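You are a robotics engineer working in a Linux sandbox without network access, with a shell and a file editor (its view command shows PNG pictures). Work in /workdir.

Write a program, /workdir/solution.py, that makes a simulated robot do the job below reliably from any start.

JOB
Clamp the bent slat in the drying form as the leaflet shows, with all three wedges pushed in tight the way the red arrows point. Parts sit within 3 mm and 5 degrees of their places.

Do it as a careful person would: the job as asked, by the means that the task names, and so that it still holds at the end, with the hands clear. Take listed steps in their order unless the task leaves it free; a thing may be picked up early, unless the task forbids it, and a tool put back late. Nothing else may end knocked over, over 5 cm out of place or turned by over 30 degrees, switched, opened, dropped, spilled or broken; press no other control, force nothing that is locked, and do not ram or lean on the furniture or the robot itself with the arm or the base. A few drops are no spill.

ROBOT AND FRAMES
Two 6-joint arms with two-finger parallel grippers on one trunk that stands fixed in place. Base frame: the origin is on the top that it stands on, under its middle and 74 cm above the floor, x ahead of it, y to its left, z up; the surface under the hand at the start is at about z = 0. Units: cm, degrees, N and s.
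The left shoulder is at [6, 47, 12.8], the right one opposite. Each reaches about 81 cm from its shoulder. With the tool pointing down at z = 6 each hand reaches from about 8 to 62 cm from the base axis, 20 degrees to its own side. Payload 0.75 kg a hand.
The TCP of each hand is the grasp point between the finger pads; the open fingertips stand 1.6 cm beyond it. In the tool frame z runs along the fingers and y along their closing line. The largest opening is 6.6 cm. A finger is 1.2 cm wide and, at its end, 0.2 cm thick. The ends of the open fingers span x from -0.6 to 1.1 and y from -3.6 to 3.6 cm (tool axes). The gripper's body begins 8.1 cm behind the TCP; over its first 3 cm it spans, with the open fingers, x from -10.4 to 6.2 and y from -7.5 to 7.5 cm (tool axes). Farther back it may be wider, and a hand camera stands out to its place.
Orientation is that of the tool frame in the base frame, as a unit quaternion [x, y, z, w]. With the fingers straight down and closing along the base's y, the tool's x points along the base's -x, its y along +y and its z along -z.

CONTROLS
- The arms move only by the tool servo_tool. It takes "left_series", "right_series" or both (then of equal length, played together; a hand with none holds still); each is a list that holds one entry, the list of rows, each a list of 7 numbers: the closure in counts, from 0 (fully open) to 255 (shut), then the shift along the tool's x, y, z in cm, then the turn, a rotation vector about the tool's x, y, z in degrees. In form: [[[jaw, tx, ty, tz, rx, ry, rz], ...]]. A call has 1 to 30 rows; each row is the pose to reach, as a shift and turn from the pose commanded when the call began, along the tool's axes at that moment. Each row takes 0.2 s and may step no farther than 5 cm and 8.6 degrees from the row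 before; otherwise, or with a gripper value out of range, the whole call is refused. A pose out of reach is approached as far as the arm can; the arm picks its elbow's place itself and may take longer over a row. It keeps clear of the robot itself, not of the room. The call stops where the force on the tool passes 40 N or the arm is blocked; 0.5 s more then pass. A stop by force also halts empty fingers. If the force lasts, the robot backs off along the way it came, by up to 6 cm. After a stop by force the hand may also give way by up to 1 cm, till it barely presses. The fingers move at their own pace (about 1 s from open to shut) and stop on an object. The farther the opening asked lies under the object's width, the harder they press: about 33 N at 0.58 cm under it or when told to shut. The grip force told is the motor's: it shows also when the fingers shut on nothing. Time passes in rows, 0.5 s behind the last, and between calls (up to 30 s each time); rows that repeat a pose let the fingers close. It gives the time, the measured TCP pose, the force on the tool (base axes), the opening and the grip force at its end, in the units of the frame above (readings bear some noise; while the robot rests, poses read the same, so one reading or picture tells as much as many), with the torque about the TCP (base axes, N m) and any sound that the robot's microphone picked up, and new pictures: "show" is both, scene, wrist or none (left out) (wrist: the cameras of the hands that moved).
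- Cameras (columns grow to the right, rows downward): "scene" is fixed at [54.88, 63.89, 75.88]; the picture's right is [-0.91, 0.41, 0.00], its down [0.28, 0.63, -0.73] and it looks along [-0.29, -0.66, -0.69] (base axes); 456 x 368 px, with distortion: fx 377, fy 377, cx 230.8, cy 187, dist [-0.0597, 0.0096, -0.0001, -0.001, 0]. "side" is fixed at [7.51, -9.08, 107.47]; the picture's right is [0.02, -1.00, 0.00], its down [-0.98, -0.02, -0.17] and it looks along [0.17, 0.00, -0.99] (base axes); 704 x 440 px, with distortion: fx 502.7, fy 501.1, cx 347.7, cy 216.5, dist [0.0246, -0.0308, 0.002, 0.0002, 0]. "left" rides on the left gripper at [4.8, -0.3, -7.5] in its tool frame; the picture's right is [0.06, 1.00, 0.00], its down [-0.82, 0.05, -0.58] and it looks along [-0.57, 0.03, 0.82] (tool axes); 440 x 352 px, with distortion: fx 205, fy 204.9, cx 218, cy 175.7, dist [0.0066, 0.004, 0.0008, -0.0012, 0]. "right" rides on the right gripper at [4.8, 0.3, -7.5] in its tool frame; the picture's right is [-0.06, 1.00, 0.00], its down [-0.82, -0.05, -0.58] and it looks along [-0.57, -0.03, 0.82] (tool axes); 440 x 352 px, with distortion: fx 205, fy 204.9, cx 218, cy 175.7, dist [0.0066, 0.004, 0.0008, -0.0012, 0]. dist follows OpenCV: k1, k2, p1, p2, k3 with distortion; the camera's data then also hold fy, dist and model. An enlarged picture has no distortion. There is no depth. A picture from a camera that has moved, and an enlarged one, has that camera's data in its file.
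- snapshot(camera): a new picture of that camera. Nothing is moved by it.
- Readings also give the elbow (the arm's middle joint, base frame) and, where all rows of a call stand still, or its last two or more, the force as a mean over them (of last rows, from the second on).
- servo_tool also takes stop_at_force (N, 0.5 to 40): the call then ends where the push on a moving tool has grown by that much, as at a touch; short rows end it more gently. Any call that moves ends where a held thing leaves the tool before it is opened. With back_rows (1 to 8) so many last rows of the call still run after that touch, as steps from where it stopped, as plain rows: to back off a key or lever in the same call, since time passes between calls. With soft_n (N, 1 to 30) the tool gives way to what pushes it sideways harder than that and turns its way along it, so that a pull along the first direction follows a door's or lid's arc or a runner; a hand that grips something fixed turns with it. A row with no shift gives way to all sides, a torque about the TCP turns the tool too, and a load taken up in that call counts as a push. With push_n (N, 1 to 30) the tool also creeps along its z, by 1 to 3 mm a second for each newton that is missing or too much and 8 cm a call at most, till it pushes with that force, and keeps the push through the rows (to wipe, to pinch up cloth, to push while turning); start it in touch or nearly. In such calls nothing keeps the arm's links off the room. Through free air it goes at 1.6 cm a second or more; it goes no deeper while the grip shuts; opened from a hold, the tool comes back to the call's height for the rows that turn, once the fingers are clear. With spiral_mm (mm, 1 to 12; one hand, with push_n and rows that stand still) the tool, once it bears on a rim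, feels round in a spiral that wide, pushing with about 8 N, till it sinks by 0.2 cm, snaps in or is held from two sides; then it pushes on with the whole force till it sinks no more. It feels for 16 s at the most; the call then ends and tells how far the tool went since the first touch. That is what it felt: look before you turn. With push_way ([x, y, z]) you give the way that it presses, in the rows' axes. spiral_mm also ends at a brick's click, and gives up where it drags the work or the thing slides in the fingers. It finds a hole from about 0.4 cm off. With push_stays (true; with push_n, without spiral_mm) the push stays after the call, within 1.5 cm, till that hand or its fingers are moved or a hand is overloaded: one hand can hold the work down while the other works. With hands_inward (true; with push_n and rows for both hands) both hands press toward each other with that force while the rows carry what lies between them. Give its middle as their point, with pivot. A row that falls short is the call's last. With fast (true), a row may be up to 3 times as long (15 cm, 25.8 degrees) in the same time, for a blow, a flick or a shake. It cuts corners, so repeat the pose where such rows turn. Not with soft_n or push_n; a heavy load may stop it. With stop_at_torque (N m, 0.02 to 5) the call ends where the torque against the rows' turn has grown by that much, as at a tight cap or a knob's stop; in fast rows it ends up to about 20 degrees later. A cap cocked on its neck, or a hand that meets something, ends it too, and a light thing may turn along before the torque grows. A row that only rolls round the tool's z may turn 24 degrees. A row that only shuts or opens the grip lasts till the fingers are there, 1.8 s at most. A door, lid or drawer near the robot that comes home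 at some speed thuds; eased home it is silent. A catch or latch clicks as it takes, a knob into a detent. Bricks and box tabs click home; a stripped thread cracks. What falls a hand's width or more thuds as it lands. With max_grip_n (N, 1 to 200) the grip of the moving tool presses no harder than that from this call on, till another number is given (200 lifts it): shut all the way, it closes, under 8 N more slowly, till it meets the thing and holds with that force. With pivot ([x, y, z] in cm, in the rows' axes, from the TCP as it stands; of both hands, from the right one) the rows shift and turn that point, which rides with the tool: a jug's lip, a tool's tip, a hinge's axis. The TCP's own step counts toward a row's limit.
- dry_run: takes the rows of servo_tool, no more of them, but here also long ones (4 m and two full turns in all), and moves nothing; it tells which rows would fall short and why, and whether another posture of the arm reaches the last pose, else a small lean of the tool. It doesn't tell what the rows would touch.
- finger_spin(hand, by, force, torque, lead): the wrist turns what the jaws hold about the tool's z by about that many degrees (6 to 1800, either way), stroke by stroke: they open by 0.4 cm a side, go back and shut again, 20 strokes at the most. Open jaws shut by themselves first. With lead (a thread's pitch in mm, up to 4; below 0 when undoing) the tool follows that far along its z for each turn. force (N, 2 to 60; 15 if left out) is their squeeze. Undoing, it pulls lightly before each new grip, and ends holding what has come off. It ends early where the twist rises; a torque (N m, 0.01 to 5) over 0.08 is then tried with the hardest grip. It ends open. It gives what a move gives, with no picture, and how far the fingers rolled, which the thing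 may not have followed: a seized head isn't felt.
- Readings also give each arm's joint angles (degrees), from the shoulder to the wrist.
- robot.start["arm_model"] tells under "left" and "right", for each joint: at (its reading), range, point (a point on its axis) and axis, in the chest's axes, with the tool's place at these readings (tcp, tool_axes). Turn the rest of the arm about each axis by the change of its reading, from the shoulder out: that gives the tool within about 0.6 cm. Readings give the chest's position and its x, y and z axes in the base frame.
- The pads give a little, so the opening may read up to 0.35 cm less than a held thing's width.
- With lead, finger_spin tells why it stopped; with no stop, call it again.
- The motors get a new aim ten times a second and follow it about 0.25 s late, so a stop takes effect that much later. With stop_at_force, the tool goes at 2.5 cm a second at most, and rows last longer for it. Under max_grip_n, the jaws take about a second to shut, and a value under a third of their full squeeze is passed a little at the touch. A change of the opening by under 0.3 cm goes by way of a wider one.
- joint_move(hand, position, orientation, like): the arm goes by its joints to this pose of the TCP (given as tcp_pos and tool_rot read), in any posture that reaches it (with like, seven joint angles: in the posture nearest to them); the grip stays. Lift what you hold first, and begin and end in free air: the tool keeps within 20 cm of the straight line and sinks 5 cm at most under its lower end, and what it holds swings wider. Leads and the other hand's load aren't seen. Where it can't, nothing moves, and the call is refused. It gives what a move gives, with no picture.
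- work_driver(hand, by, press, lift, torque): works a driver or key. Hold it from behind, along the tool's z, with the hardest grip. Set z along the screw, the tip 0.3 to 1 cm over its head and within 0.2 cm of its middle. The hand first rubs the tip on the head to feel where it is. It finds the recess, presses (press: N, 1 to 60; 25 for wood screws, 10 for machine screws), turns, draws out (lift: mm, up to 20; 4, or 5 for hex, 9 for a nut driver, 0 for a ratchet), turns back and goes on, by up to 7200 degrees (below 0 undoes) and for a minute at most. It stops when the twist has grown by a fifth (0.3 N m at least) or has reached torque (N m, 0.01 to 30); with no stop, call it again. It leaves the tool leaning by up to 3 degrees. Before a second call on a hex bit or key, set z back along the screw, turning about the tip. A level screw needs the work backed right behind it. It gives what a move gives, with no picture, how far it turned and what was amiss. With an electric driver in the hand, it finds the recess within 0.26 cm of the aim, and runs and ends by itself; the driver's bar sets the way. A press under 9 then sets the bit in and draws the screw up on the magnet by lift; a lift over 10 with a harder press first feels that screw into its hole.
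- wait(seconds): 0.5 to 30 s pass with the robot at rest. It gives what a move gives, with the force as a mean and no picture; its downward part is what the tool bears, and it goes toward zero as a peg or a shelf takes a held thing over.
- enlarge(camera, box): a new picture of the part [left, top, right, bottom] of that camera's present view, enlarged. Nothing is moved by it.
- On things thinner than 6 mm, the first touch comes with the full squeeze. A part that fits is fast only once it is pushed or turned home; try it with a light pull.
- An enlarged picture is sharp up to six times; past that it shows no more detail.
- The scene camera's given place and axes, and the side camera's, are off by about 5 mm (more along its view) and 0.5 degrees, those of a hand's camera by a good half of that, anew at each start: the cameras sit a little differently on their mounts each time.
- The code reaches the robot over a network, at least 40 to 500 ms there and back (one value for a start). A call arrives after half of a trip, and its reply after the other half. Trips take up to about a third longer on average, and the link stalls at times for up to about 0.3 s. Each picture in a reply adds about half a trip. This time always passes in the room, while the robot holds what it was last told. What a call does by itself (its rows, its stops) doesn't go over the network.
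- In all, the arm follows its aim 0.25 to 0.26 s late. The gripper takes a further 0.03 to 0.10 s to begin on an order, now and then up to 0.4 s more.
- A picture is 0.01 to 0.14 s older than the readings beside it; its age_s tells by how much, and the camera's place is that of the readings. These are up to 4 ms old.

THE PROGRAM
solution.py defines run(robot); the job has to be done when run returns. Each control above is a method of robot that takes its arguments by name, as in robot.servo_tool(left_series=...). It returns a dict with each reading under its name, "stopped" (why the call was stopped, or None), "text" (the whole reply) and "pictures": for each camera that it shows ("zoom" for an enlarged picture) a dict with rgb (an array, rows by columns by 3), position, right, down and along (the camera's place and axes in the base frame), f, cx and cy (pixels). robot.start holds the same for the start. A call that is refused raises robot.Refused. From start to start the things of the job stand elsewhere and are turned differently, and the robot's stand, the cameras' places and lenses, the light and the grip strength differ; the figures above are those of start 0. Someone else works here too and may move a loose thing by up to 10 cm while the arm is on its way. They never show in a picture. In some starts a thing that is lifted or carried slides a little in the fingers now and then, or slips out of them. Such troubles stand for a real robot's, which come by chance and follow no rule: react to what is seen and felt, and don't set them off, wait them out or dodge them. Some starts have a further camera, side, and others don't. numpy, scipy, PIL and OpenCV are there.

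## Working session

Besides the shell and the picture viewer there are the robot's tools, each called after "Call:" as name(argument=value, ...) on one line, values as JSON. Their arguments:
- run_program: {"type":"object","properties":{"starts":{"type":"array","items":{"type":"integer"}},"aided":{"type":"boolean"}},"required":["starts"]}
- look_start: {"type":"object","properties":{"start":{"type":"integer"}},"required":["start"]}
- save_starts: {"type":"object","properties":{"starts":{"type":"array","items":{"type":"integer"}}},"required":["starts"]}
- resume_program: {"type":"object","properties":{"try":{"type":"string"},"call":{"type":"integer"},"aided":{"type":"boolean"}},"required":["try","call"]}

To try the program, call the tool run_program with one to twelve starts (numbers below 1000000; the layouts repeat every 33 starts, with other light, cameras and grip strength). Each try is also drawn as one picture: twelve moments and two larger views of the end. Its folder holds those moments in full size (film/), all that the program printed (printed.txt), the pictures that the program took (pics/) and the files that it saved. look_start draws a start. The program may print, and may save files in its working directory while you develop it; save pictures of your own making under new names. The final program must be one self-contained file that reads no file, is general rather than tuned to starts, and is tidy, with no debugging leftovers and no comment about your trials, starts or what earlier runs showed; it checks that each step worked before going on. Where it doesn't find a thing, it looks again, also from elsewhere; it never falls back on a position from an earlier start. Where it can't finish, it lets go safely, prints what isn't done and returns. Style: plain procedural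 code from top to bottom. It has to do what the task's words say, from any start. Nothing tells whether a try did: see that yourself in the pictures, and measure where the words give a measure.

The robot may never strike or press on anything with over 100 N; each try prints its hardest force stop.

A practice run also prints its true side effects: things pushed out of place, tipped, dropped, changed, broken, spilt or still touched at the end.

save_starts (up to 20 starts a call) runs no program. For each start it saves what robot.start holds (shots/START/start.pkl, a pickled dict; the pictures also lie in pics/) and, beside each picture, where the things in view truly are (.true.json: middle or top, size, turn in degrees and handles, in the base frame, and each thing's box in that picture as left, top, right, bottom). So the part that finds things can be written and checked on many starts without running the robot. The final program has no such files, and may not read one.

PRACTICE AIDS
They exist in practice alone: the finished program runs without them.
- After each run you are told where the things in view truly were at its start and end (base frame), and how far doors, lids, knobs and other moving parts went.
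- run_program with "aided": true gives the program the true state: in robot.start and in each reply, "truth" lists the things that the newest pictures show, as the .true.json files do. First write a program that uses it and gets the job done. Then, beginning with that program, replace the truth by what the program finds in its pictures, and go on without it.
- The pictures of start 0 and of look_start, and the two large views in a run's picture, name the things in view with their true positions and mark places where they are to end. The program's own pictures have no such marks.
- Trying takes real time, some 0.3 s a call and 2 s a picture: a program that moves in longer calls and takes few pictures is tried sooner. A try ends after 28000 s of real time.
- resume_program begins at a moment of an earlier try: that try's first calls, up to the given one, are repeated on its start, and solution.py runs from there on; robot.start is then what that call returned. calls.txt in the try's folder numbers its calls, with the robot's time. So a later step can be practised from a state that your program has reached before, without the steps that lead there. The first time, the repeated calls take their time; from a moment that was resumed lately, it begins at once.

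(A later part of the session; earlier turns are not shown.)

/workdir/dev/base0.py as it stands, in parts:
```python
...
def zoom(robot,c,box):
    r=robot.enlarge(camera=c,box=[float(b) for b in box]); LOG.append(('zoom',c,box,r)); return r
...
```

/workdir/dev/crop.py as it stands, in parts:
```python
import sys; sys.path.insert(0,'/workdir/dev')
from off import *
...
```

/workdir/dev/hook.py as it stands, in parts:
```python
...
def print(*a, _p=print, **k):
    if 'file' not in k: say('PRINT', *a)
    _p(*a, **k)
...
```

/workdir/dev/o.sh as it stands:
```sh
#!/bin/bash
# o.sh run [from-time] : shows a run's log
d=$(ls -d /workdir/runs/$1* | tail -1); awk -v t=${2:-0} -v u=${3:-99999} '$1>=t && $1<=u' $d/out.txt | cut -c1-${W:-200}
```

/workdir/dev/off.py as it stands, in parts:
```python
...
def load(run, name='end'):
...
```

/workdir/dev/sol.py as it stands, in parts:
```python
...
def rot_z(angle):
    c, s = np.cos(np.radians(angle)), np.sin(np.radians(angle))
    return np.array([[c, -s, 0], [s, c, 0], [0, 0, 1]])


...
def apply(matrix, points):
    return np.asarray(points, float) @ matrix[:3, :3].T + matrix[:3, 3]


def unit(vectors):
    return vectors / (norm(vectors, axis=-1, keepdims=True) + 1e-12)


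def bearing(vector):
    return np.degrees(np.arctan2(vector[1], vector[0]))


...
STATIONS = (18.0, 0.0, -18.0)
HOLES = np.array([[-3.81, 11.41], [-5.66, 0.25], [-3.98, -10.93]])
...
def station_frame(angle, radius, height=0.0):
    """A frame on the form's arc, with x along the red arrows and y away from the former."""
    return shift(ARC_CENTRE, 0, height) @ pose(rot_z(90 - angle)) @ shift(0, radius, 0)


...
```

```bash
cd /workdir && ls runs/015_start6 runs/015_start6/film v | head -80; W=170 dev/o.sh 015_start6 | head -150
```

```text
runs/015_start6:
calls.txt
end.pkl
film
film.png
out.txt
pics
printed.txt
solution.py

runs/015_start6/film:
00_0s.png
01_28s.png
02_53s.png
03_88s.png
04_134s.png
05_173s.png
06_222s.png
07_281s.png
08_347s.png
09_457s.png
10_563s.png
11_696s.png

v:
004_start0.png
004_start8.png
a.png
b.png
scene0.png
scene1.png
side0.png
side1.png
side2.png
side3.png
  93.4   search stand [2, 6, 7, 8] ['[ 34.47 -25.     1.16] yaw -0.0 tilt 0.4 t0.76'] cpu 3.6
  93.4   search slat [2, 6, 7, 8] ['[32.87 19.76  2.55] yaw 81.6 tilt 0.2 t0.60'] cpu 1.9
  93.4   search block [2, 6, 7, 8] ['[33.89 39.33  1.32] yaw 117.4 tilt 0.4 t0.50'] cpu 2.4
  93.4   search wedge [2, 6, 7, 8] ['[ 29.56 -40.72   2.04] yaw 9.6 tilt 0.2 t0.78', '[ 52.32 -30.79   1.86] yaw -155.5 tilt 0.1 t0.78', '[ 48.55 -13.76   1.8 ] yaw 77.7 
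  93.4   search dog [2, 6, 7, 8] ['[ 46.93 -42.15   3.6 ] yaw -119.6 tilt 0.1 t0.76', '[ 12.53 -23.95   3.8 ] yaw 103.2 tilt 0.2 t0.61', '[47.84 -3.51  3.64] yaw 92.6 til
  93.4   plan slat [32.87 19.76  2.55] cost 1.0 left 7 True cpu 1.3
  93.4  PICK slat left [32.14 19.87  4.19] yaw -8.4 tilt 14.1 -> [32.84 -0.78  6.71] yaw -89.9 tilt 14.0
 125.7    lies slat True v[21] share 0.91 n 85 change [ 0.08 -0.33  0.1   0.02  0.09  0.93]
 129.7    lies slat False v[22] share 0.05 n 5 change [ 0. -0. -0.  0.  0. -0.]
 143.9   search slat [23, 24] ['[40.44 25.54  2.5 ] yaw 79.9 tilt 0.3 t0.52'] cpu 1.0
 143.9  pick slat False opening 6.6
 143.9   plan slat [40.44 25.54  2.5 ] cost 1.0 left 7 True cpu 0.6
 143.9  PICK slat left [39.72 25.66  4.14] yaw -10.2 tilt 14.0 -> [32.84 -0.78  6.71] yaw -89.9 tilt 14.0
 152.8    lies slat True v[25] share 0.88 n 81 change [-0.02 -0.58  0.07  0.    0.11  1.15]
 156.9    lies slat True v[26] share 0.90 n 85 change [-0.   -0.28  0.01  0.    0.06  0.43]
 163.8  pick slat True opening 1.13
 179.3    in hand v[27] share 1.00 n 33 change [-0.05 -0.03  0.1  -0.93 -0.48 -0.66] opening 1.13
 179.3    form v[27] share 0.99 n 95 [ 0.1   0.04 -0.02 -0.08 -0.11  0.15]
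 186.2  let go left [-1.51  0.02  5.34] yaw 0.3 tilt 0.6 F [-0.6, -0.5, 7.9]
 198.7    form v[28] share 0.88 n 258 [ 0.02  0.02 -0.02 -0.02 -0.09 -0.11]
 198.7    lies slat True v[28] share 0.83 n 141 change [ 0.03  0.49  0.05  0.33  0.16 -0.74]
 198.7  ERROR slat None [-1.49  0.51  0.19 -0.26 -0.08 -0.4 ]
 198.7  push slat left [31.64 -0.75  5.43] yaw 161.1 tilt 25.0 length 1.92
 210.9     settle left left 0.26 [ 0.04 -0.24 -0.01] in 2.8 s
 215.9     send left {'stop_at_force': 12} moved [ 1.53 -0.93 -0.02] F [-5.6, 8.0, 1.3]  []
 223.5    form v[29] share 0.88 n 180 [ 0.04  0.01  0.01 -0.06 -0.02 -0.07]
 223.5    lies slat True v[29] share 0.94 n 152 change [-0.    0.25 -0.03  0.01 -0.17 -0.67]
 223.5  ERROR slat None [-0.    0.25 -0.03  0.01 -0.17 -0.67]
 223.5   plan block [33.89 39.33  1.32] cost 0.5 left 7 True cpu 1.0
 223.5  PICK block left [33.24 38.99  2.31] yaw 27.3 tilt 14.0 -> [29.74 -0.78  5.11] yaw -89.9 tilt 14.0
 232.4    lies block True v[30] share 0.92 n 82 change [-0.06 -0.31  0.09  0.    0.01  0.43]
 236.7    lies block True v[31] share 0.95 n 87 change [ 0.01 -0.05 -0.03 -0.01  0.07  0.18]
 243.6  pick block True opening 1.93
 256.2    in hand v[32] share 0.92 n 33 change [-0.02 -0.01  0.04 -0.2  -0.86 -0.27] opening 1.93
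 256.2    form v[32] share 0.94 n 31 [ 0.1  -0.03 -0.01  0.01  0.01  0.1 ]
 262.0  let go left [-4.61  0.11  4.15] yaw 0.2 tilt 0.6 F [-1.9, 3.7, 5.6]
 273.0    form v[33] share 0.94 n 277 [ 0.01  0.06 -0.07  0.03 -0.27 -0.01]
 273.0    lies block True v[33] share 0.91 n 164 change [ 0.    0.08 -0.02 -0.13 -0.61  0.04]
 273.0  ERROR block None [-3.01  0.19 -0.13  0.43 -0.44  0.25]
 273.0  push block left [28.1  -0.94  5.07] yaw -176.5 tilt 28.9 length 3.37
 288.1     send left {'stop_at_force': 12} moved [ 3.02 -0.6  -0.07] F [-3.7, 5.8, 0.0]  []
 295.9    form v[34] share 0.94 n 257 [ 0.02  0.04 -0.08  0.01 -0.14 -0.03]
 295.9    lies block True v[34] share 0.91 n 164 change [-0.16 -0.07  0.08 -0.01 -0.81  0.17]
 295.9  ERROR block None [-0.16 -0.07  0.08 -0.01 -0.81  0.17]
 295.9   plan dog [ 46.93 -42.15   3.6 ] cost 2.7 right 3 True cpu 1.1
 295.9   plan dog [ 12.53 -23.95   3.8 ] cost 2.7 right 3 True cpu 1.0
 295.9   plan dog [47.84 -3.51  3.64] cost 2.8 right 5 True cpu 2.4
 295.9  PICK dog right [ 12.5  -23.94   6.5 ] yaw 163.2 tilt 23.8 -> [30.59  9.87  7.11] yaw -119.9 tilt 24.0
 311.7    lies dog True v[36] share 1.00 n 70 change [-0.15 -0.05 -0.07  0.08  0.08 -0.54]
 316.0    lies dog True v[38] share 1.00 n 69 change [-0.03 -0.01  0.03  0.08  0.04 -0.09]
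 322.5  pick dog True opening 2.27
 326.9    in hand v[40] share 1.00 n 52 change [-0.15  0.07 -0.05 -0.27  0.84  0.54] opening 2.27
 326.9    form v[39] share 1.00 n 52 [ 0.02 -0.08 -0.03 -0.08 -0.08 -0.06]
 330.2    in hand v[42] share 1.00 n 51 change [ 0.03  0.    0.01  0.16  0.11 -0.01] opening 2.27
 330.2    form v[41] share 0.96 n 49 [ 0.   -0.09 -0.07 -0.05 -0.02 -0.08]
 332.9     glide 1.4 [-0.14 -0.11 -0.02]
 334.3     glide 0.9 [-0.07 -0.03  0.58]
 336.1     glide 0.4 [0.2  0.28 0.49]
 337.9     glide -0.2 [ 0.08 -0.01 -0.03]
 339.3     glide -0.8 [-0.01  0.03  0.09]
 340.8     glide -1.3 [-0.02  0.08  0.04]
 340.8  let go right [-3.82 11.4   5.21] yaw 60.0 tilt 0.2 F [2.1, 1.4, 2.2]
 348.6    form v[43] share 0.92 n 91 [ 0.01 -0.07 -0.03 -0.21 -0.01 -0.04]
 348.6    lies dog True v[44] share 1.00 n 59 change [ 0.07  0.16 -0.06 -0.13  0.24 -0.97]
 348.6  ERROR dog 0 [ 0.07  0.16 -0.06 -0.13  0.24 -0.97]
 348.6   plan dog [ 46.93 -42.15   3.6 ] cost 0.6 right 1 True cpu 1.4
 348.6   plan dog [47.84 -3.51  3.64] cost 2.0 right 3 True cpu 2.3
 348.6  PICK dog right [ 46.88 -41.98   6.29] yaw -74.6 tilt 11.9 -> [28.87 -1.12  7.1 ] yaw -119.9 tilt 12.0
 360.1    lies dog True v[46] share 1.00 n 64 change [-0.09 -0.08 -0.07 -0.1  -0.    0.01]
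 364.8    lies dog True v[48] share 1.00 n 64 change [ 0.01 -0.02  0.01 -0.04 -0.04 -0.01]
 371.5  pick dog True opening 2.25
 379.5    in hand v[50] share 1.00 n 45 change [ 0.1   0.05 -0.15  1.19  1.23 -0.36] opening 2.25
 379.5    form v[49] share 0.99 n 70 [ 0.06 -0.04 -0.01 -0.15 -0.06 -0.09]
 382.9    in hand v[52] share 1.00 n 45 change [-0.    0.02 -0.04  0.15 -0.16 -0.1 ] opening 2.25
 382.9    form v[51] share 0.98 n 59 [ 0.04 -0.03 -0.01 -0.09 -0.05 -0.1 ]
 385.7     glide 1.4 [0.02 0.05 0.  ]
 387.1     glide 0.9 [ 0.17 -0.06 -0.01]
 388.5     glide 0.4 [ 0.07 -0.01  0.03]
 390.1     glide -0.2 [-0.03 -0.08  0.  ]
 391.6     glide -0.8 [0.01 0.07 0.03]
 393.0     glide -1.3 [ 0.03  0.04 -0.  ]
 393.0  let go right [-5.6   0.27  5.23] yaw 60.0 tilt 0.1 F [0.9, 1.1, 2.5]
 401.4    form v[53] share 0.98 n 122 [ 0.03 -0.09  0.05 -0.2  -0.12 -0.04]
 401.4    lies dog True v[54] share 1.00 n 59 change [ 0.07  0.18 -0.05 -0.01  0.29 -0.76]
 401.4  ERROR dog 1 [ 0.07  0.18 -0.05 -0.01  0.29 -0.76]
 401.4   plan dog [47.84 -3.51  3.64] cost 2.0 right 3 True cpu 2.0
 401.4  PICK dog right [47.81 -3.54  6.34] yaw -132.4 tilt 24.0 -> [ 30.44 -12.44   7.11] yaw -179.9 tilt 24.0
 408.3    lies dog True v[56] share 0.94 n 66 change [-0.09 -0.15 -0.07  0.12  0.02 -1.55]
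 412.9    lies dog True v[58] share 0.94 n 66 change [ 0.   -0.   -0.02  0.12  0.02 -1.52]
 420.4  pick dog True opening 2.24
 424.6    in hand v[60] share 0.98 n 51 change [-0.11 -0.03  0.08  1.01  0.88 -0.51] opening 2.24
 424.6    form v[59] share 0.90 n 65 [ 0.03 -0.06  0.06  0.02 -0.02  0.02]
 428.0    in hand v[62] share 0.98 n 51 change [-0.    0.    0.01 -0.14 -0.12  0.18] opening 2.24
 428.0    form v[61] share 0.94 n 73 [ 0.08 -0.06  0.05  0.03 -0.02 -0.05]
 430.6     glide 1.4 [ 0.   -0.01 -0.03]
 432.0     glide 0.9 [0.03 0.07 0.04]
 433.4     glide 0.4 [0.01 0.03 0.08]
 435.0     glide -0.2 [-0.02 -0.   -0.01]
 436.6     glide -0.8 [ 0.1  -0.06  0.03]
 437.9     glide -1.3 [ 0.07 -0.05  0.02]
 437.9  let go right [ -3.85 -11.03   5.31] yaw -0.4 tilt 0.1 F [1.1, -0.2, 2.0]
 446.7    form v[63] share 0.92 n 171 [ 0.05 -0.02  0.01  0.04  0.04 -0.04]
 446.7    lies dog True v[64] share 1.00 n 56 change [ 0.03  0.   -0.08 -0.11 -0.47 -0.52]
 446.7  ERROR dog 2 [ 0.03  0.   -0.08 -0.11 -0.47 -0.52]
 446.7   plan wedge [ 29.56 -40.72   2.04] cost 4.7 right 4 True cpu 0.9
 446.7   plan wedge [ 52.32 -30.79   1.86] cost inf None None True cpu 0.8
 446.7   plan wedge [ 48.55 -13.76   1.8 ] cost 4.8 right 4 True cpu 1.2
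 446.7  PICK wedge right [ 27.83 -41.02   4.77] yaw -170.4 tilt 15.9 -> [31.27  6.04  7.43] yaw -113.6 tilt 16.0
 456.0    lies wedge True v[66] share 1.00 n 90 change [ 0.11 -0.07 -0.01 -0.03 -0.07 -0.05]
 460.6    lies wedge True v[68] share 1.00 n 90 change [ 0.04 -0.06  0.03 -0.   -0.1  -0.41]
 466.7  pick wedge True opening 2.11
 472.9    in hand v[70] share 0.99 n 69 change [-0.11  0.12 -0.02  0.11  0.03  0.01] opening 2.11
 472.9    form v[69] share 0.92 n 35 [ 0.05 -0.05 -0.04 -0.04 -0.   -0.  ]
 487.3  let go right [-2.41  9.12  4.76] yaw 66.2 tilt 0.4 F [-3.2, -5.7, -0.3]
 494.8    form v[71] share 0.90 n 80 [ 0.01 -0.05 -0.02 -0.13 -0.03 -0.02]
 494.8    lies wedge True v[72] share 1.00 n 90 change [ 0.01  0.07  0.   -0.23 -0.86  0.17]
 494.8  ERROR wedge 0 [-2.02  0.   -0.09 -0.11 -0.53  0.11]
 494.8  push wedge right [29.77  4.3   5.55] yaw -100.5 tilt 38.3 length 3.35
 511.4     send right {'stop_at_force': 8} moved [ 0.96  2.1  -0.27] F [1.6, 3.1, 0.8] stopped in row 19 (right hand): the force on the tool changed by as much as was ask
 514.8   plan wedge [ 52.32 -30.79   1.86] cost 7.1 right 17 True cpu 0.9
 514.8   plan wedge [ 48.55 -13.76   1.8 ] cost 2.9 right 20 True cpu 1.3
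 514.8  PICK wedge right [ 48.06 -15.98   4.41] yaw 77.8 tilt 7.9 -> [30.56 -5.28  7.33] yaw 84.4 tilt 8.0
 530.4    lies wedge True v[74] share 1.00 n 54 change [-0.06 -0.05  0.07  0.    0.01 -0.3 ]
 535.0    lies wedge True v[76] share 0.93 n 50 change [-0.02 -0.03  0.02 -0.   -0.01  0.09]
 544.8  pick wedge True opening 2.18
 548.0    in hand v[78] share 1.00 n 38 change [-0.08 -0.03  0.14 -0.67  2.64  0.42] opening 2.18
 548.0    form v[77] share 1.00 n 57 [ 0.04 -0.05 -0.01  0.01 -0.01 -0.1 ]
 557.6  let go right [-3.54 -1.51  4.91] yaw 84.0 tilt 0.2 F [-1.2, -3.2, 0.8]
 565.1    form v[79] share 0.98 n 123 [ 0.02 -0.04 -0.02  0.03 -0.03 -0.04]
 565.1    lies wedge True v[80] share 1.00 n 54 change [ 0.04  0.12 -0.03  0.01  0.51 -0.37]
 565.1  ERROR wedge 1 [-1.97 -0.02  0.02 -0.19  0.37 -0.63]
 565.1  push wedge right [30.32 -7.39  5.79] yaw 84.4 tilt 16.0 length 3.30
 580.1     send right {'stop_at_force': 8} moved [ 0.69  2.3  -0.12] F [0.3, 1.1, -0.6] stopped in row 22 (right hand): the force on the tool changed by as much as was as
 583.5   plan wedge [ 52.32 -30.79   1.86] cost inf None None True cpu 0.8
 583.5   plan wedge [ 52.32 -30.79   1.86] cost 9.5 right 16 False cpu 3.1
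 583.5  PICK wedge right [ 53.61 -30.21   4.56] yaw -155.6 tilt 24.1 -> [ 39.   -40.42   4.51] yaw 90.0 tilt 24.0
 596.7    lies wedge True v[82] share 0.79 n 56 change [ 0.06  0.07  0.18 -0.04  0.06 -0.8 ]
 601.4    lies wedge True v[84] share 0.95 n 52 change [ 0.12 -0.03  0.07  0.   -0.01 -0.55]
 609.7  pick wedge True opening 2.05
 615.3    in hand v[86] share 0.75 n 33 change [ 0.02 -0.01 -0.04 -0.73  4.5  -0.18] opening 2.05
 615.3    form v[85] share 0.00 n 0 [0. 0. 0. 0. 0. 0.]
 620.6  let go right [  4.57 -37.6    2.27] yaw 90.0 tilt 0.6 F [-3.1, 0.3, 14.2]
 624.8   plan wedge [ 39.07 -39.09   2.13] cost 2.3 right 6 True cpu 0.9
 624.8  PICK wedge right [ 39.05 -40.4    4.82] yaw -89.9 tilt 0.6 -> [ 33.22 -14.82   7.39] yaw -77.6 tilt 0.0
 636.5    lies wedge True v[88] share 1.00 n 90 change [-0.14  0.1  -0.18  0.12 -0.13  1.46]
 641.0    lies wedge True v[90] share 1.00 n 90 change [-0.03 -0.02 -0.08  0.01  0.1  -0.05]
 647.0  pick wedge True opening 2.07
 649.9    in hand v[92] share 1.00 n 75 change [-0.08  0.07 -0.08 -0.06 -0.19  1.17] opening 2.07
 649.9    form v[91] share 0.84 n 166 [ 0.06  0.06 -0.02 -0.11 -0.04 -0.19]
 658.8  let go right [ -1.49 -11.86   4.83] yaw 102.2 tilt 0.0 F [0.5, -0.6, 3.3]
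```

View /workdir/start0/pics/000_side.png

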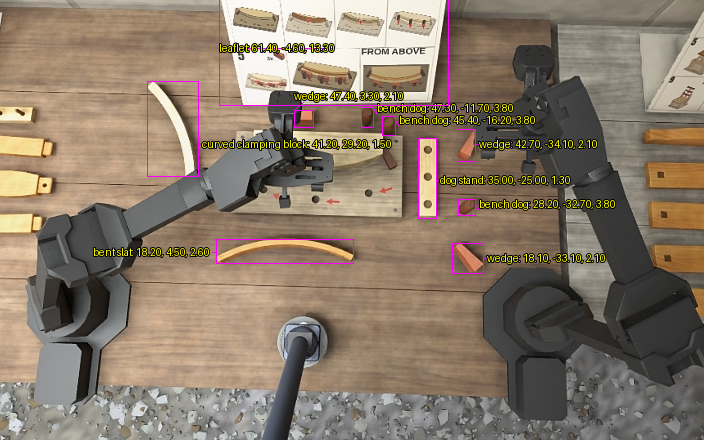

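View /workdir/runs/015_start6/film.png

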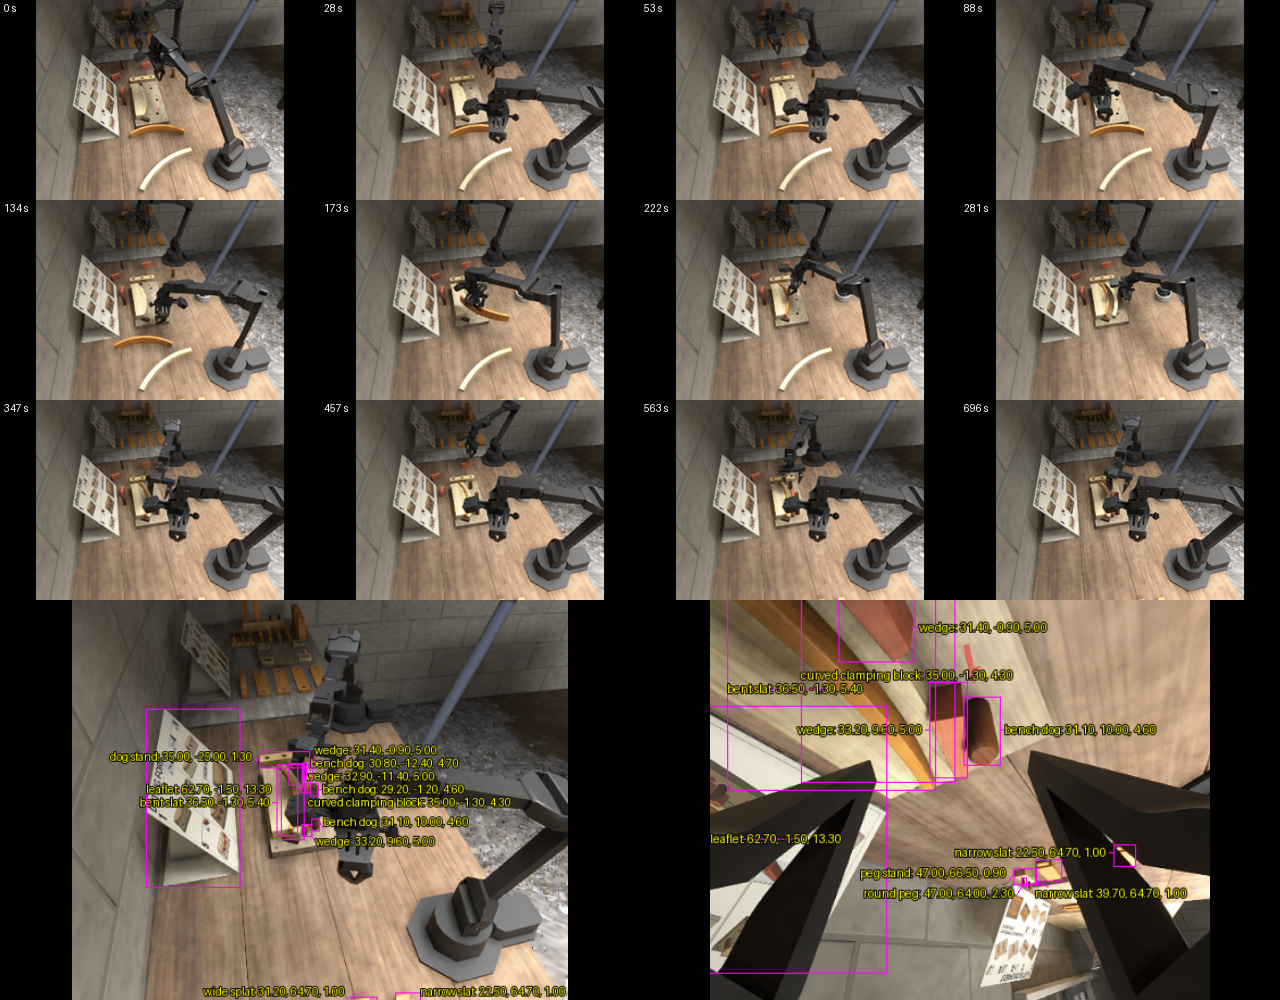

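```bash
cd /workdir && W=170 dev/o.sh 015_start6 659; cat runs/015_start6/printed.txt | tail -20; cat dev/t_leaf.py; ls runs/017_start7 runs/017_start7/pics; python3 - <<'E'
import json
print(json.dumps(json.load(open('/workdir/shots/0/pics/000_side.true.json')) if __import__('os').path.exists('/workdir/shots/0/pics/000_side.true.json') else None)[:3000])
E
```

```text
 666.1    form v[93] share 0.87 n 228 [ 0.03  0.01 -0.   -0.1  -0.16 -0.15]
 666.1    lies wedge True v[94] share 1.00 n 90 change [-0.06  0.02 -0.02 -0.15  0.25  0.03]
 666.1  ERROR wedge 2 [-1.92 -0.06 -0.04 -0.14  0.24 -0.02]
 666.1  push wedge right [ 33.54 -17.53   5.66] yaw -68.1 tilt 35.9 length 3.25
 683.5     send right {'stop_at_force': 8} moved [ 0.45  2.2  -0.1 ] F [-1.5, -9.4, 2.1]  []
 694.7    form v[95] share 0.89 n 85 [ 0.01 -0.08 -0.05 -0.17  0.01 -0.06]
 694.7    lies wedge True v[96] share 1.00 n 84 change [ 0.33  0.15  0.04 -0.48  1.13 -0.07]
 694.7  ERROR wedge 0 [ 0.21  0.15 -0.04 -0.59  0.6   0.04]
 694.7 EXC [('do_job', 1711), ('drive_wedge', 1658), ('push', 1541), ('plan_push', 1286)]
 694.7 PRINT Trouble('no hand has room to push the wedge')
 694.7 form [34.44 -1.5  -0.14  0.08] cpu 106
Trouble('no hand has room to push the wedge')
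def job(robot):
    begin(robot)
    d = pickle.load(open('/workdir/runs/015_start7/end.pkl', 'rb'))['W']
    for k in ('calibration', 'things', 'form_found', 'wall'): WORLD[k] = d[k]
    L = WORLD['things'][0]['pose']; up = rot_z(-SHEET_LEAN)[:, 1]
    park('left')
    for along in (13, 0, -13):
        spot = apply(L, up * 6.5 + [0, 0, along]); axes = pointing_down(0, -35)
        eye = spot - axes @ [-0.36, 0, 0.93] * 24
        travel('right', pose(axes, eye - axes @ CAMERA)); v = look('right')
        look_closely(v, np.array([apply(L, up * (6.5 + a) + [0, 0, along + b]) for a in (-3, 3) for b in (-4.5, 4.5)]))
        for b0 in (-3, 0, 3): look_closely(v, np.array([apply(L, up * (6 + a) + [0, 0, along + b0 + b]) for a in (-1, 1) for b in (-1, 1)]))
def run(robot): guarded(robot, job)
runs/017_start7:
calls.txt
end.pkl
film
film.png
out.txt
pics
printed.txt
solution.py

runs/017_start7/pics:
000_left.json
000_left.png
000_right.json
000_right.png
000_scene.json
000_scene.png
000_side.json
000_side.png
006_right.json
006_right.png
007_zoom.json
007_zoom.png
008_zoom.json
008_zoom.png
009_zoom.json
009_zoom.png
010_zoom.json
010_zoom.png
013_right.json
013_right.png
014_zoom.json
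014_zoom.png
015_zoom.json
015_zoom.png
016_zoom.json
016_zoom.png
017_zoom.json
017_zoom.png
{"time_s": 0.0, "things": [{"name": "bent slat", "centre": [18.2, 4.5, 2.6], "size": [28.4, 4.4, 5.2], "yaw": 92.0, "tilt": 0, "foot_top_z": [0.0, 5.2], "box": [216, 239, 353, 263]}, {"name": "curved clamping block", "centre": [41.2, 29.2, 1.5], "size": [30.2, 5.4, 3.0], "yaw": 21.0, "tilt": 0, "foot_top_z": [0.0, 3.0], "box": [147, 81, 198, 176]}, {"name": "bench dog", "centre": [45.4, -16.2, 3.8], "size": [2.4, 2.4, 7.6], "yaw": 171.0, "tilt": 0, "foot_top_z": [0.0, 7.6], "box": [382, 116, 395, 135]}, {"name": "wedge", "centre": [18.1, -33.1, 2.1], "size": [6.4, 2.4, 4.2], "yaw": -138.0, "tilt": 0, "foot_top_z": [0.0, 4.2], "box": [452, 243, 483, 273]}, {"name": "bench dog", "centre": [28.2, -32.7, 3.8], "size": [2.4, 2.4, 7.6], "yaw": 45.0, "tilt": 0, "foot_top_z": [0.0, 7.6], "box": [458, 199, 475, 215]}, {"name": "wedge", "centre": [42.7, -34.1, 2.1], "size": [6.4, 2.4, 4.2], "yaw": 153.0, "tilt": 0, "foot_top_z": [0.0, 4.2], "box": [457, 129, 475, 161]}, {"name": "bench dog", "centre": [47.3, -11.7, 3.8], "size": [2.4, 2.4, 7.6], "yaw": 113.0, "tilt": 0, "foot_top_z": [0.0, 7.6], "box": [361, 107, 373, 127]}, {"name": "wedge", "centre": [47.4, 3.3, 2.1], "size": [6.4, 2.4, 4.2], "yaw": -85.0, "tilt": 0, "foot_top_z": [0.0, 4.2], "box": [294, 110, 313, 127]}, {"name": "dog stand", "centre": [35.0, -25.0, 1.3], "size": [3.6, 17.0, 2.6], "yaw": -90.0, "tilt": 0, "foot_top_z": [0.0, 2.6], "box": [418, 138, 436, 218]}, {"name": "leaflet", "centre": [61.4, -4.6, 13.3], "size": [42.0, 19.3, 26.5], "yaw": -88.0, "tilt": 0, "foot_top_z": [0.0, 26.5], "box": [219, -9, 448, 105]}]}
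```

```bash
cd /workdir && ls runs/017_start7/pics/*.png && python3 - <<'E'
import sys; sys.path.insert(0,'dev')
import cv2, numpy as np, glob
fs=sorted(glob.glob('runs/017_start7/pics/*zoom.png'))
for f in fs: print(f, cv2.imread(f).shape)
ims=[cv2.imread(f) for f in fs]
h=np.hstack([cv2.resize(i,(480,384)) for i in ims[:3]]); h2=np.hstack([cv2.resize(i,(480,384)) for i in ims[4:7]])
cv2.imwrite('v/a.png',np.vstack([h,h2]))
E
python3 - <<'E'
import json,glob
for n in range(20):
    for f in sorted(glob.glob(f'/workdir/shots/{n}/pics/*.true.json')):
        t=[x for x in json.load(open(f))['things'] if x['name']=='dog stand']
        if t: print(n,t[0]['centre'],t[0]['yaw'],end=' | '); break
E
```

```text
runs/017_start7/pics/000_left.png
runs/017_start7/pics/000_right.png
runs/017_start7/pics/000_scene.png
runs/017_start7/pics/000_side.png
runs/017_start7/pics/006_right.png
runs/017_start7/pics/007_zoom.png
runs/017_start7/pics/008_zoom.png
runs/017_start7/pics/009_zoom.png
runs/017_start7/pics/010_zoom.png
runs/017_start7/pics/013_right.png
runs/017_start7/pics/014_zoom.png
runs/017_start7/pics/015_zoom.png
runs/017_start7/pics/016_zoom.png
runs/017_start7/pics/017_zoom.png
runs/017_start7/pics/007_zoom.png (351, 440, 3)
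runs/017_start7/pics/008_zoom.png (351, 440, 3)
runs/017_start7/pics/009_zoom.png (351, 440, 3)
runs/017_start7/pics/010_zoom.png (351, 440, 3)
runs/017_start7/pics/014_zoom.png (351, 440, 3)
runs/017_start7/pics/015_zoom.png (351, 440, 3)
runs/017_start7/pics/016_zoom.png (351, 440, 3)
runs/017_start7/pics/017_zoom.png (351, 440, 3)
0 [35.0, -25.0, 1.3] -90.0 | 1 [35.0, -35.0, 1.3] -90.0 | 2 [35.0, -35.0, 1.3] -90.0 | 3 [35.0, -25.0, 1.3] -90.0 | 4 [35.0, -25.0, 1.3] -90.0 | 5 [35.0, -25.0, 1.3] -90.0 | 6 [35.0, -25.0, 1.3] -90.0 | 7 [35.0, -25.0, 1.3] -90.0 | 8 [35.0, -25.0, 1.3] -90.0 | 9 [35.0, -25.0, 1.3] -90.0 | 10 [35.0, -35.0, 1.3] -90.0 | 11 [25.0, -25.0, 1.3] -90.0 | 12 [35.0, -25.0, 1.3] -90.0 | 13 [35.0, -25.0, 1.3] -90.0 | 14 [30.0, -30.0, 1.3] -90.0 | 15 [35.0, -35.0, 1.3] -90.0 | 16 [35.4, -35.9, 1.3] -98.0 | 17 [35.0, -25.0, 1.3] -90.0 | 18 [35.0, -25.0, 1.3] -90.0 | 19 [35.0, -25.0, 1.3] -90.0 | 
```

View /workdir/v/a.png

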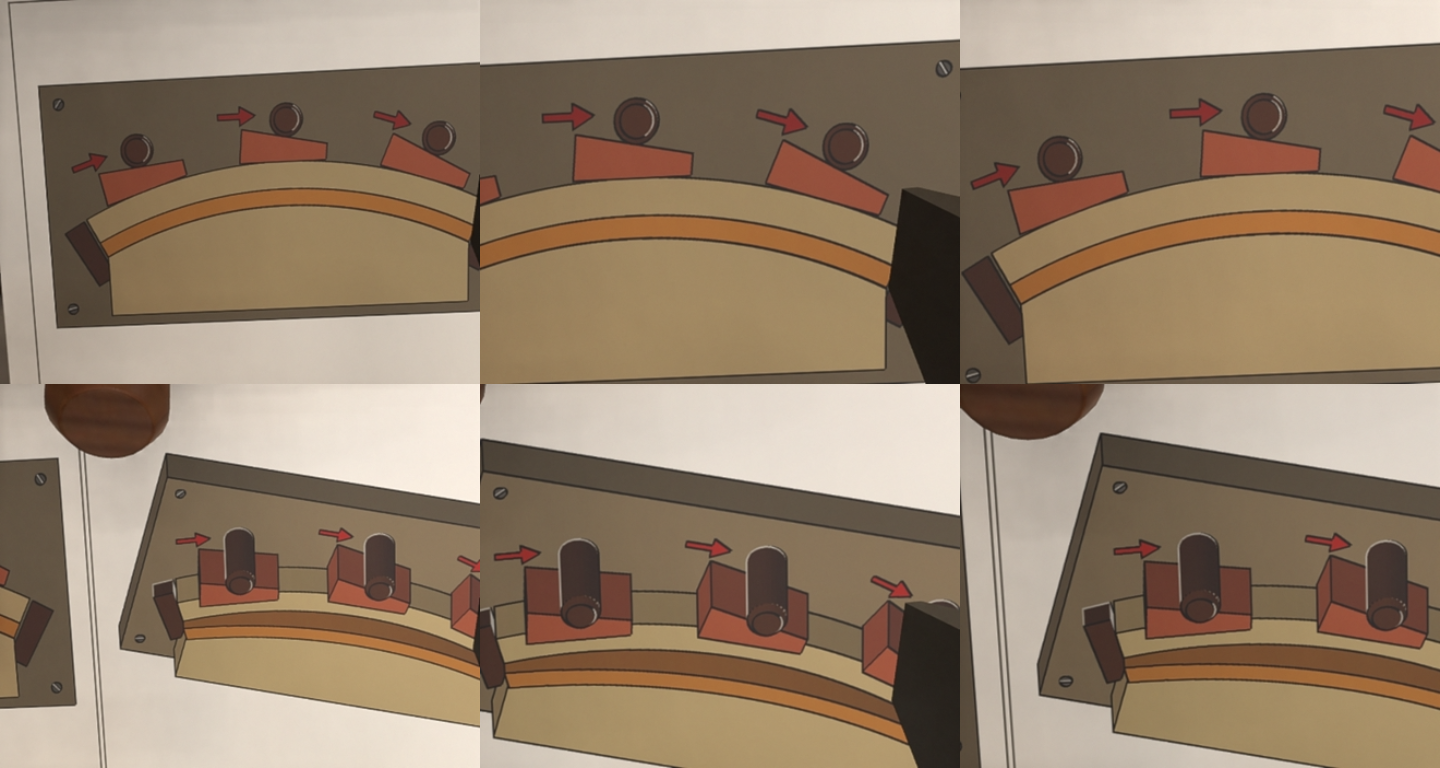

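```bash
cd /workdir && cat > dev/leafm.py <<'E'
import sys; sys.path.insert(0,'/workdir/dev')
from sol import *
from scipy.optimize import least_squares
from scipy.ndimage import map_coordinates
np.set_printoptions(precision=3, suppress=True, linewidth=200)
# rough dog centres / former corner in 480x384 tiles
R={'007':[((137,150),HOLES[2]),((286,119),HOLES[1]),((438,137),HOLES[0]),((111,315),(8.23,-13.61)),((468,301),(8.23,13.61)),((58,104),(-7.57,-16.615))],
   '008':[((156,120),HOLES[1]),((365,146),HOLES[0]),((405,368),(8.23,13.61)),((464,68),(-7.57,16.615))],
   '009':[((100,158),HOLES[2]),((304,116),HOLES[1]),((68,383),(8.23,-13.61)),((13,376),(7.57,-16.615)),((308,210),(-.6,0))]}
def wedge_pts(st,p):
    a=station_frame(STATIONS[st],0); c=apply(a,[p[0],34.1+p[1],0])[:2]; ang=bearing(a[:3,0])-5.71+p[2]
    o=np.array([[-3.2,-1.2],[3.2,-.56],[3.2,.56],[-3.2,1.2]])*[1+p[3]/3.2,1]+np.array([[0,-1],[0,-1],[0,1],[0,1]])*p[4]
    o=o@rot_z(ang)[:2,:2].T+c; P=[];N=[]
    for k in range(4):
        A,B=o[k],o[(k+1)%4]; n=unit(B-A)[::-1]*[1,-1]
        ts={0:[.06,.1,.14,.86,.9,.94],2:[.08,.14,.2,.26,.32,.7,.76,.82,.88,.94]}.get(k,np.linspace(.25,.75,7))
        for t in ts: P.append(A+(B-A)*t);N.append(n)
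    return np.array(P),np.array(N)
def model(x,sts):
    P=[];N=[]
    for j,st in enumerate(sts):
        p=x[8+8*j:16+8*j]; a,b=wedge_pts(st,p); P.append(a);N.append(b)
        an=np.radians(np.linspace(-130,130,20)+180-STATIONS[st]); n=np.c_[np.cos(an),np.sin(an)]
        P.append(HOLES[st]+p[5:7]+n*(1.2+p[7]));N.append(n)
    k=sum(len(p) for p in P)
    for r in (30,31.2,33.2):
        an=np.radians(np.r_[np.linspace(-25,25,40)] if r<33 else [-25,-11,-10,-9,-8,-7,7,8,9,10,11,25]); n=np.c_[-np.cos(an),np.sin(an)]
        P.append([30.6,0]+n*(r+x[-3+[30,31.2,33.2].index(r)]));N.append(n)
    for A,B in (((-8.98,-17),(-8.98,17)),((8.98,-17),(8.98,17)),((-8,18),(8,18)),((-8,-18),(8,-18)),((8.23,-13),(8.23,13)),((4.5,13.61),(7.8,13.61)),((4.5,-13.61),(7.8,-13.61))):
        A,B=np.array(A,float),np.array(B,float); n=unit(B-A)[::-1]*[1,-1]
        for t in np.linspace(0,1,20): P.append([A+(B-A)*t]);N.append([n])
    return np.vstack(P),np.vstack(N)
for name,pts in R.items():
    im=cv2.imread(f'/workdir/runs/017_start7/pics/{name}_zoom.png'); g=cv2.GaussianBlur(im[...,2].astype(np.float32),(0,0),0.6)
    src=np.float32([p[1] for p in pts]); dst=np.float32([p[0] for p in pts])*[440/480,351/384]
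    H0=cv2.findHomography(src,np.float32(dst))[0]
    sts={'007':[0,1,2],'008':[0,1],'009':[1,2]}[name]
    x=np.zeros(8+8*len(sts)+3)
    def proj(x,P):
        D=np.eye(3)+np.r_[x[:8],0].reshape(3,3)*[[.01,.01,1],[.01,.01,1],[.001,.001,0]]
        q=np.c_[P,np.ones(len(P))]@(H0@D).T; return q[:,:2]/q[:,2:]
    for reach in (.45,.35,.25,.18,.15,.15):
        P,N=model(x,sts); offs=np.linspace(-reach,reach,41)
        U=np.array([proj(x,P+N*o) for o in offs]); ok=((U>3)&(U<[436,347])).all((0,2))
        val=map_coordinates(g,[U[...,1],U[...,0]],order=3,mode='nearest')
        # dark line centre: minimum after removing the two sides' step
        s=np.tanh(offs/0.06)[:,None]; base=(val[-1]+val[0])/2+s*(val[-1]-val[0])/2
        d=np.maximum(1-val/base,0)**2; cen=(d*offs[:,None]).sum(0)/(d.sum(0)+1e-9); ok&=(d.max(0)>0.03)&(val.max(0)>60)
        T=proj(x,P+N*cen[:,None]); n=unit(proj(x,P+N[:,::-1]*[.01,-.01])-proj(x,P))[:,::-1]*[1,-1]
        f=lambda y: np.r_[(((proj(y,model(y,sts)[0])-T)*n).sum(1))[ok],y[8:]*0.3]
        x=least_squares(f,x,loss='soft_l1',f_scale=0.3).x
    print(name,'rms',np.sqrt(np.mean(f(x)**2)),'radii',x[-3:])
    for j,st in enumerate(sts):
        p=x[8+8*j:16+8*j]; dog=apply(inv(station_frame(STATIONS[st],0)),[*(HOLES[st]+p[5:7]),0])
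        print(' st',st,'wedge along,rad,yaw,dl,dw',p[:5]+[0,34.1,0,0,0],'dog',dog[:2],'dr %.3f'%p[7],'wedge-dog along %.3f rad %.3f'%(p[0]-dog[0],p[1]+34.1-dog[1]),'hole shift',p[5:7])
E
python3 dev/leafm.py
```

```text
007 rms 0.09349538711480962 radii [0.099 0.117 0.125]
 st 0 wedge along,rad,yaw,dl,dw [-0.001 34.192  0.004 -0.011  0.046] dog [ 0.198 36.329] dr -0.060 wedge-dog along -0.199 rad -2.138 hole shift [-0.08   0.005]
 st 1 wedge along,rad,yaw,dl,dw [ 0.021 34.181  0.038 -0.005  0.045] dog [ 0.209 36.325] dr -0.054 wedge-dog along -0.189 rad -2.144 hole shift [-0.065 -0.041]
 st 2 wedge along,rad,yaw,dl,dw [ 0.022 34.184  0.007 -0.004  0.036] dog [ 0.209 36.326] dr -0.037 wedge-dog along -0.187 rad -2.142 hole shift [-0.033 -0.096]
008 rms 0.19368631861605978 radii [0.134 0.158 0.167]
 st 0 wedge along,rad,yaw,dl,dw [-0.037 34.232  0.039 -0.008  0.047] dog [ 0.137 36.345] dr -0.083 wedge-dog along -0.174 rad -2.113 hole shift [-0.114 -0.048]
 st 1 wedge along,rad,yaw,dl,dw [ 0.019 34.22   0.07  -0.006  0.045] dog [ 0.197 36.342] dr -0.082 wedge-dog along -0.178 rad -2.122 hole shift [-0.082 -0.053]
009 rms 0.1849357062922284 radii [0.132 0.154 0.162]
 st 1 wedge along,rad,yaw,dl,dw [ 0.011 34.214  0.056 -0.003  0.044] dog [ 0.16  36.348] dr -0.083 wedge-dog along -0.148 rad -2.134 hole shift [-0.088 -0.09 ]
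 st 2 wedge along,rad,yaw,dl,dw [ 0.047 34.218 -0.007 -0.001  0.039] dog [ 0.222 36.353] dr -0.068 wedge-dog along -0.175 rad -2.134 hole shift [-0.062 -0.092]
```

```bash
cd /workdir
cat dev/fits.py; python3 dev/fits.py 015_start6 23 25 26 27 28 29
```

```text
import sys; sys.path.insert(0,'/workdir/dev')
from off import *
# fits.py run view ids...  : overlays the last fit of each kind in these views
d=pickle.load(open(f'/workdir/runs/{sys.argv[1]}/end.pkl','rb')); WORLD.update(d['W']); ims=[]
for k in map(int,sys.argv[2:]):
    hand,pic,rep=d['views'][k]; v=make_view(hand,pic,rep); v['id']=k
    f=v['focal']; M=np.array([[f[0],0,pic['cx']],[0,f[1],pic['cy']],[0,0,1]]); v['rgb']=cv2.undistort(pic['rgb'],M,np.array(pic.get('dist',np.zeros(5)),float))
    v['rgb']=np.uint8(255*(v['rgb']/255.)**0.75); sc=1.2; im=bgr(v,sc); last={}
    for kind,pl,share,n in d['fits']:
        for i,placed in pl:
            if i==k: last[kind]=placed
    for kind,placed in last.items():
        e=visible_edges(v,placed,SHAPES[kind]['edges'],kind,())
        if len(e):
            for u in project(v,apply(placed,e[:,:3])): cv2.circle(im,tuple(np.int32((u+0.5)*sc*16-8)),9,(255,120,0) if kind=='form' else (0,255,0),-1,cv2.LINE_AA,4)
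    ims.append(im)
cv2.imwrite('/workdir/v/a.png',mont(ims,3))
```

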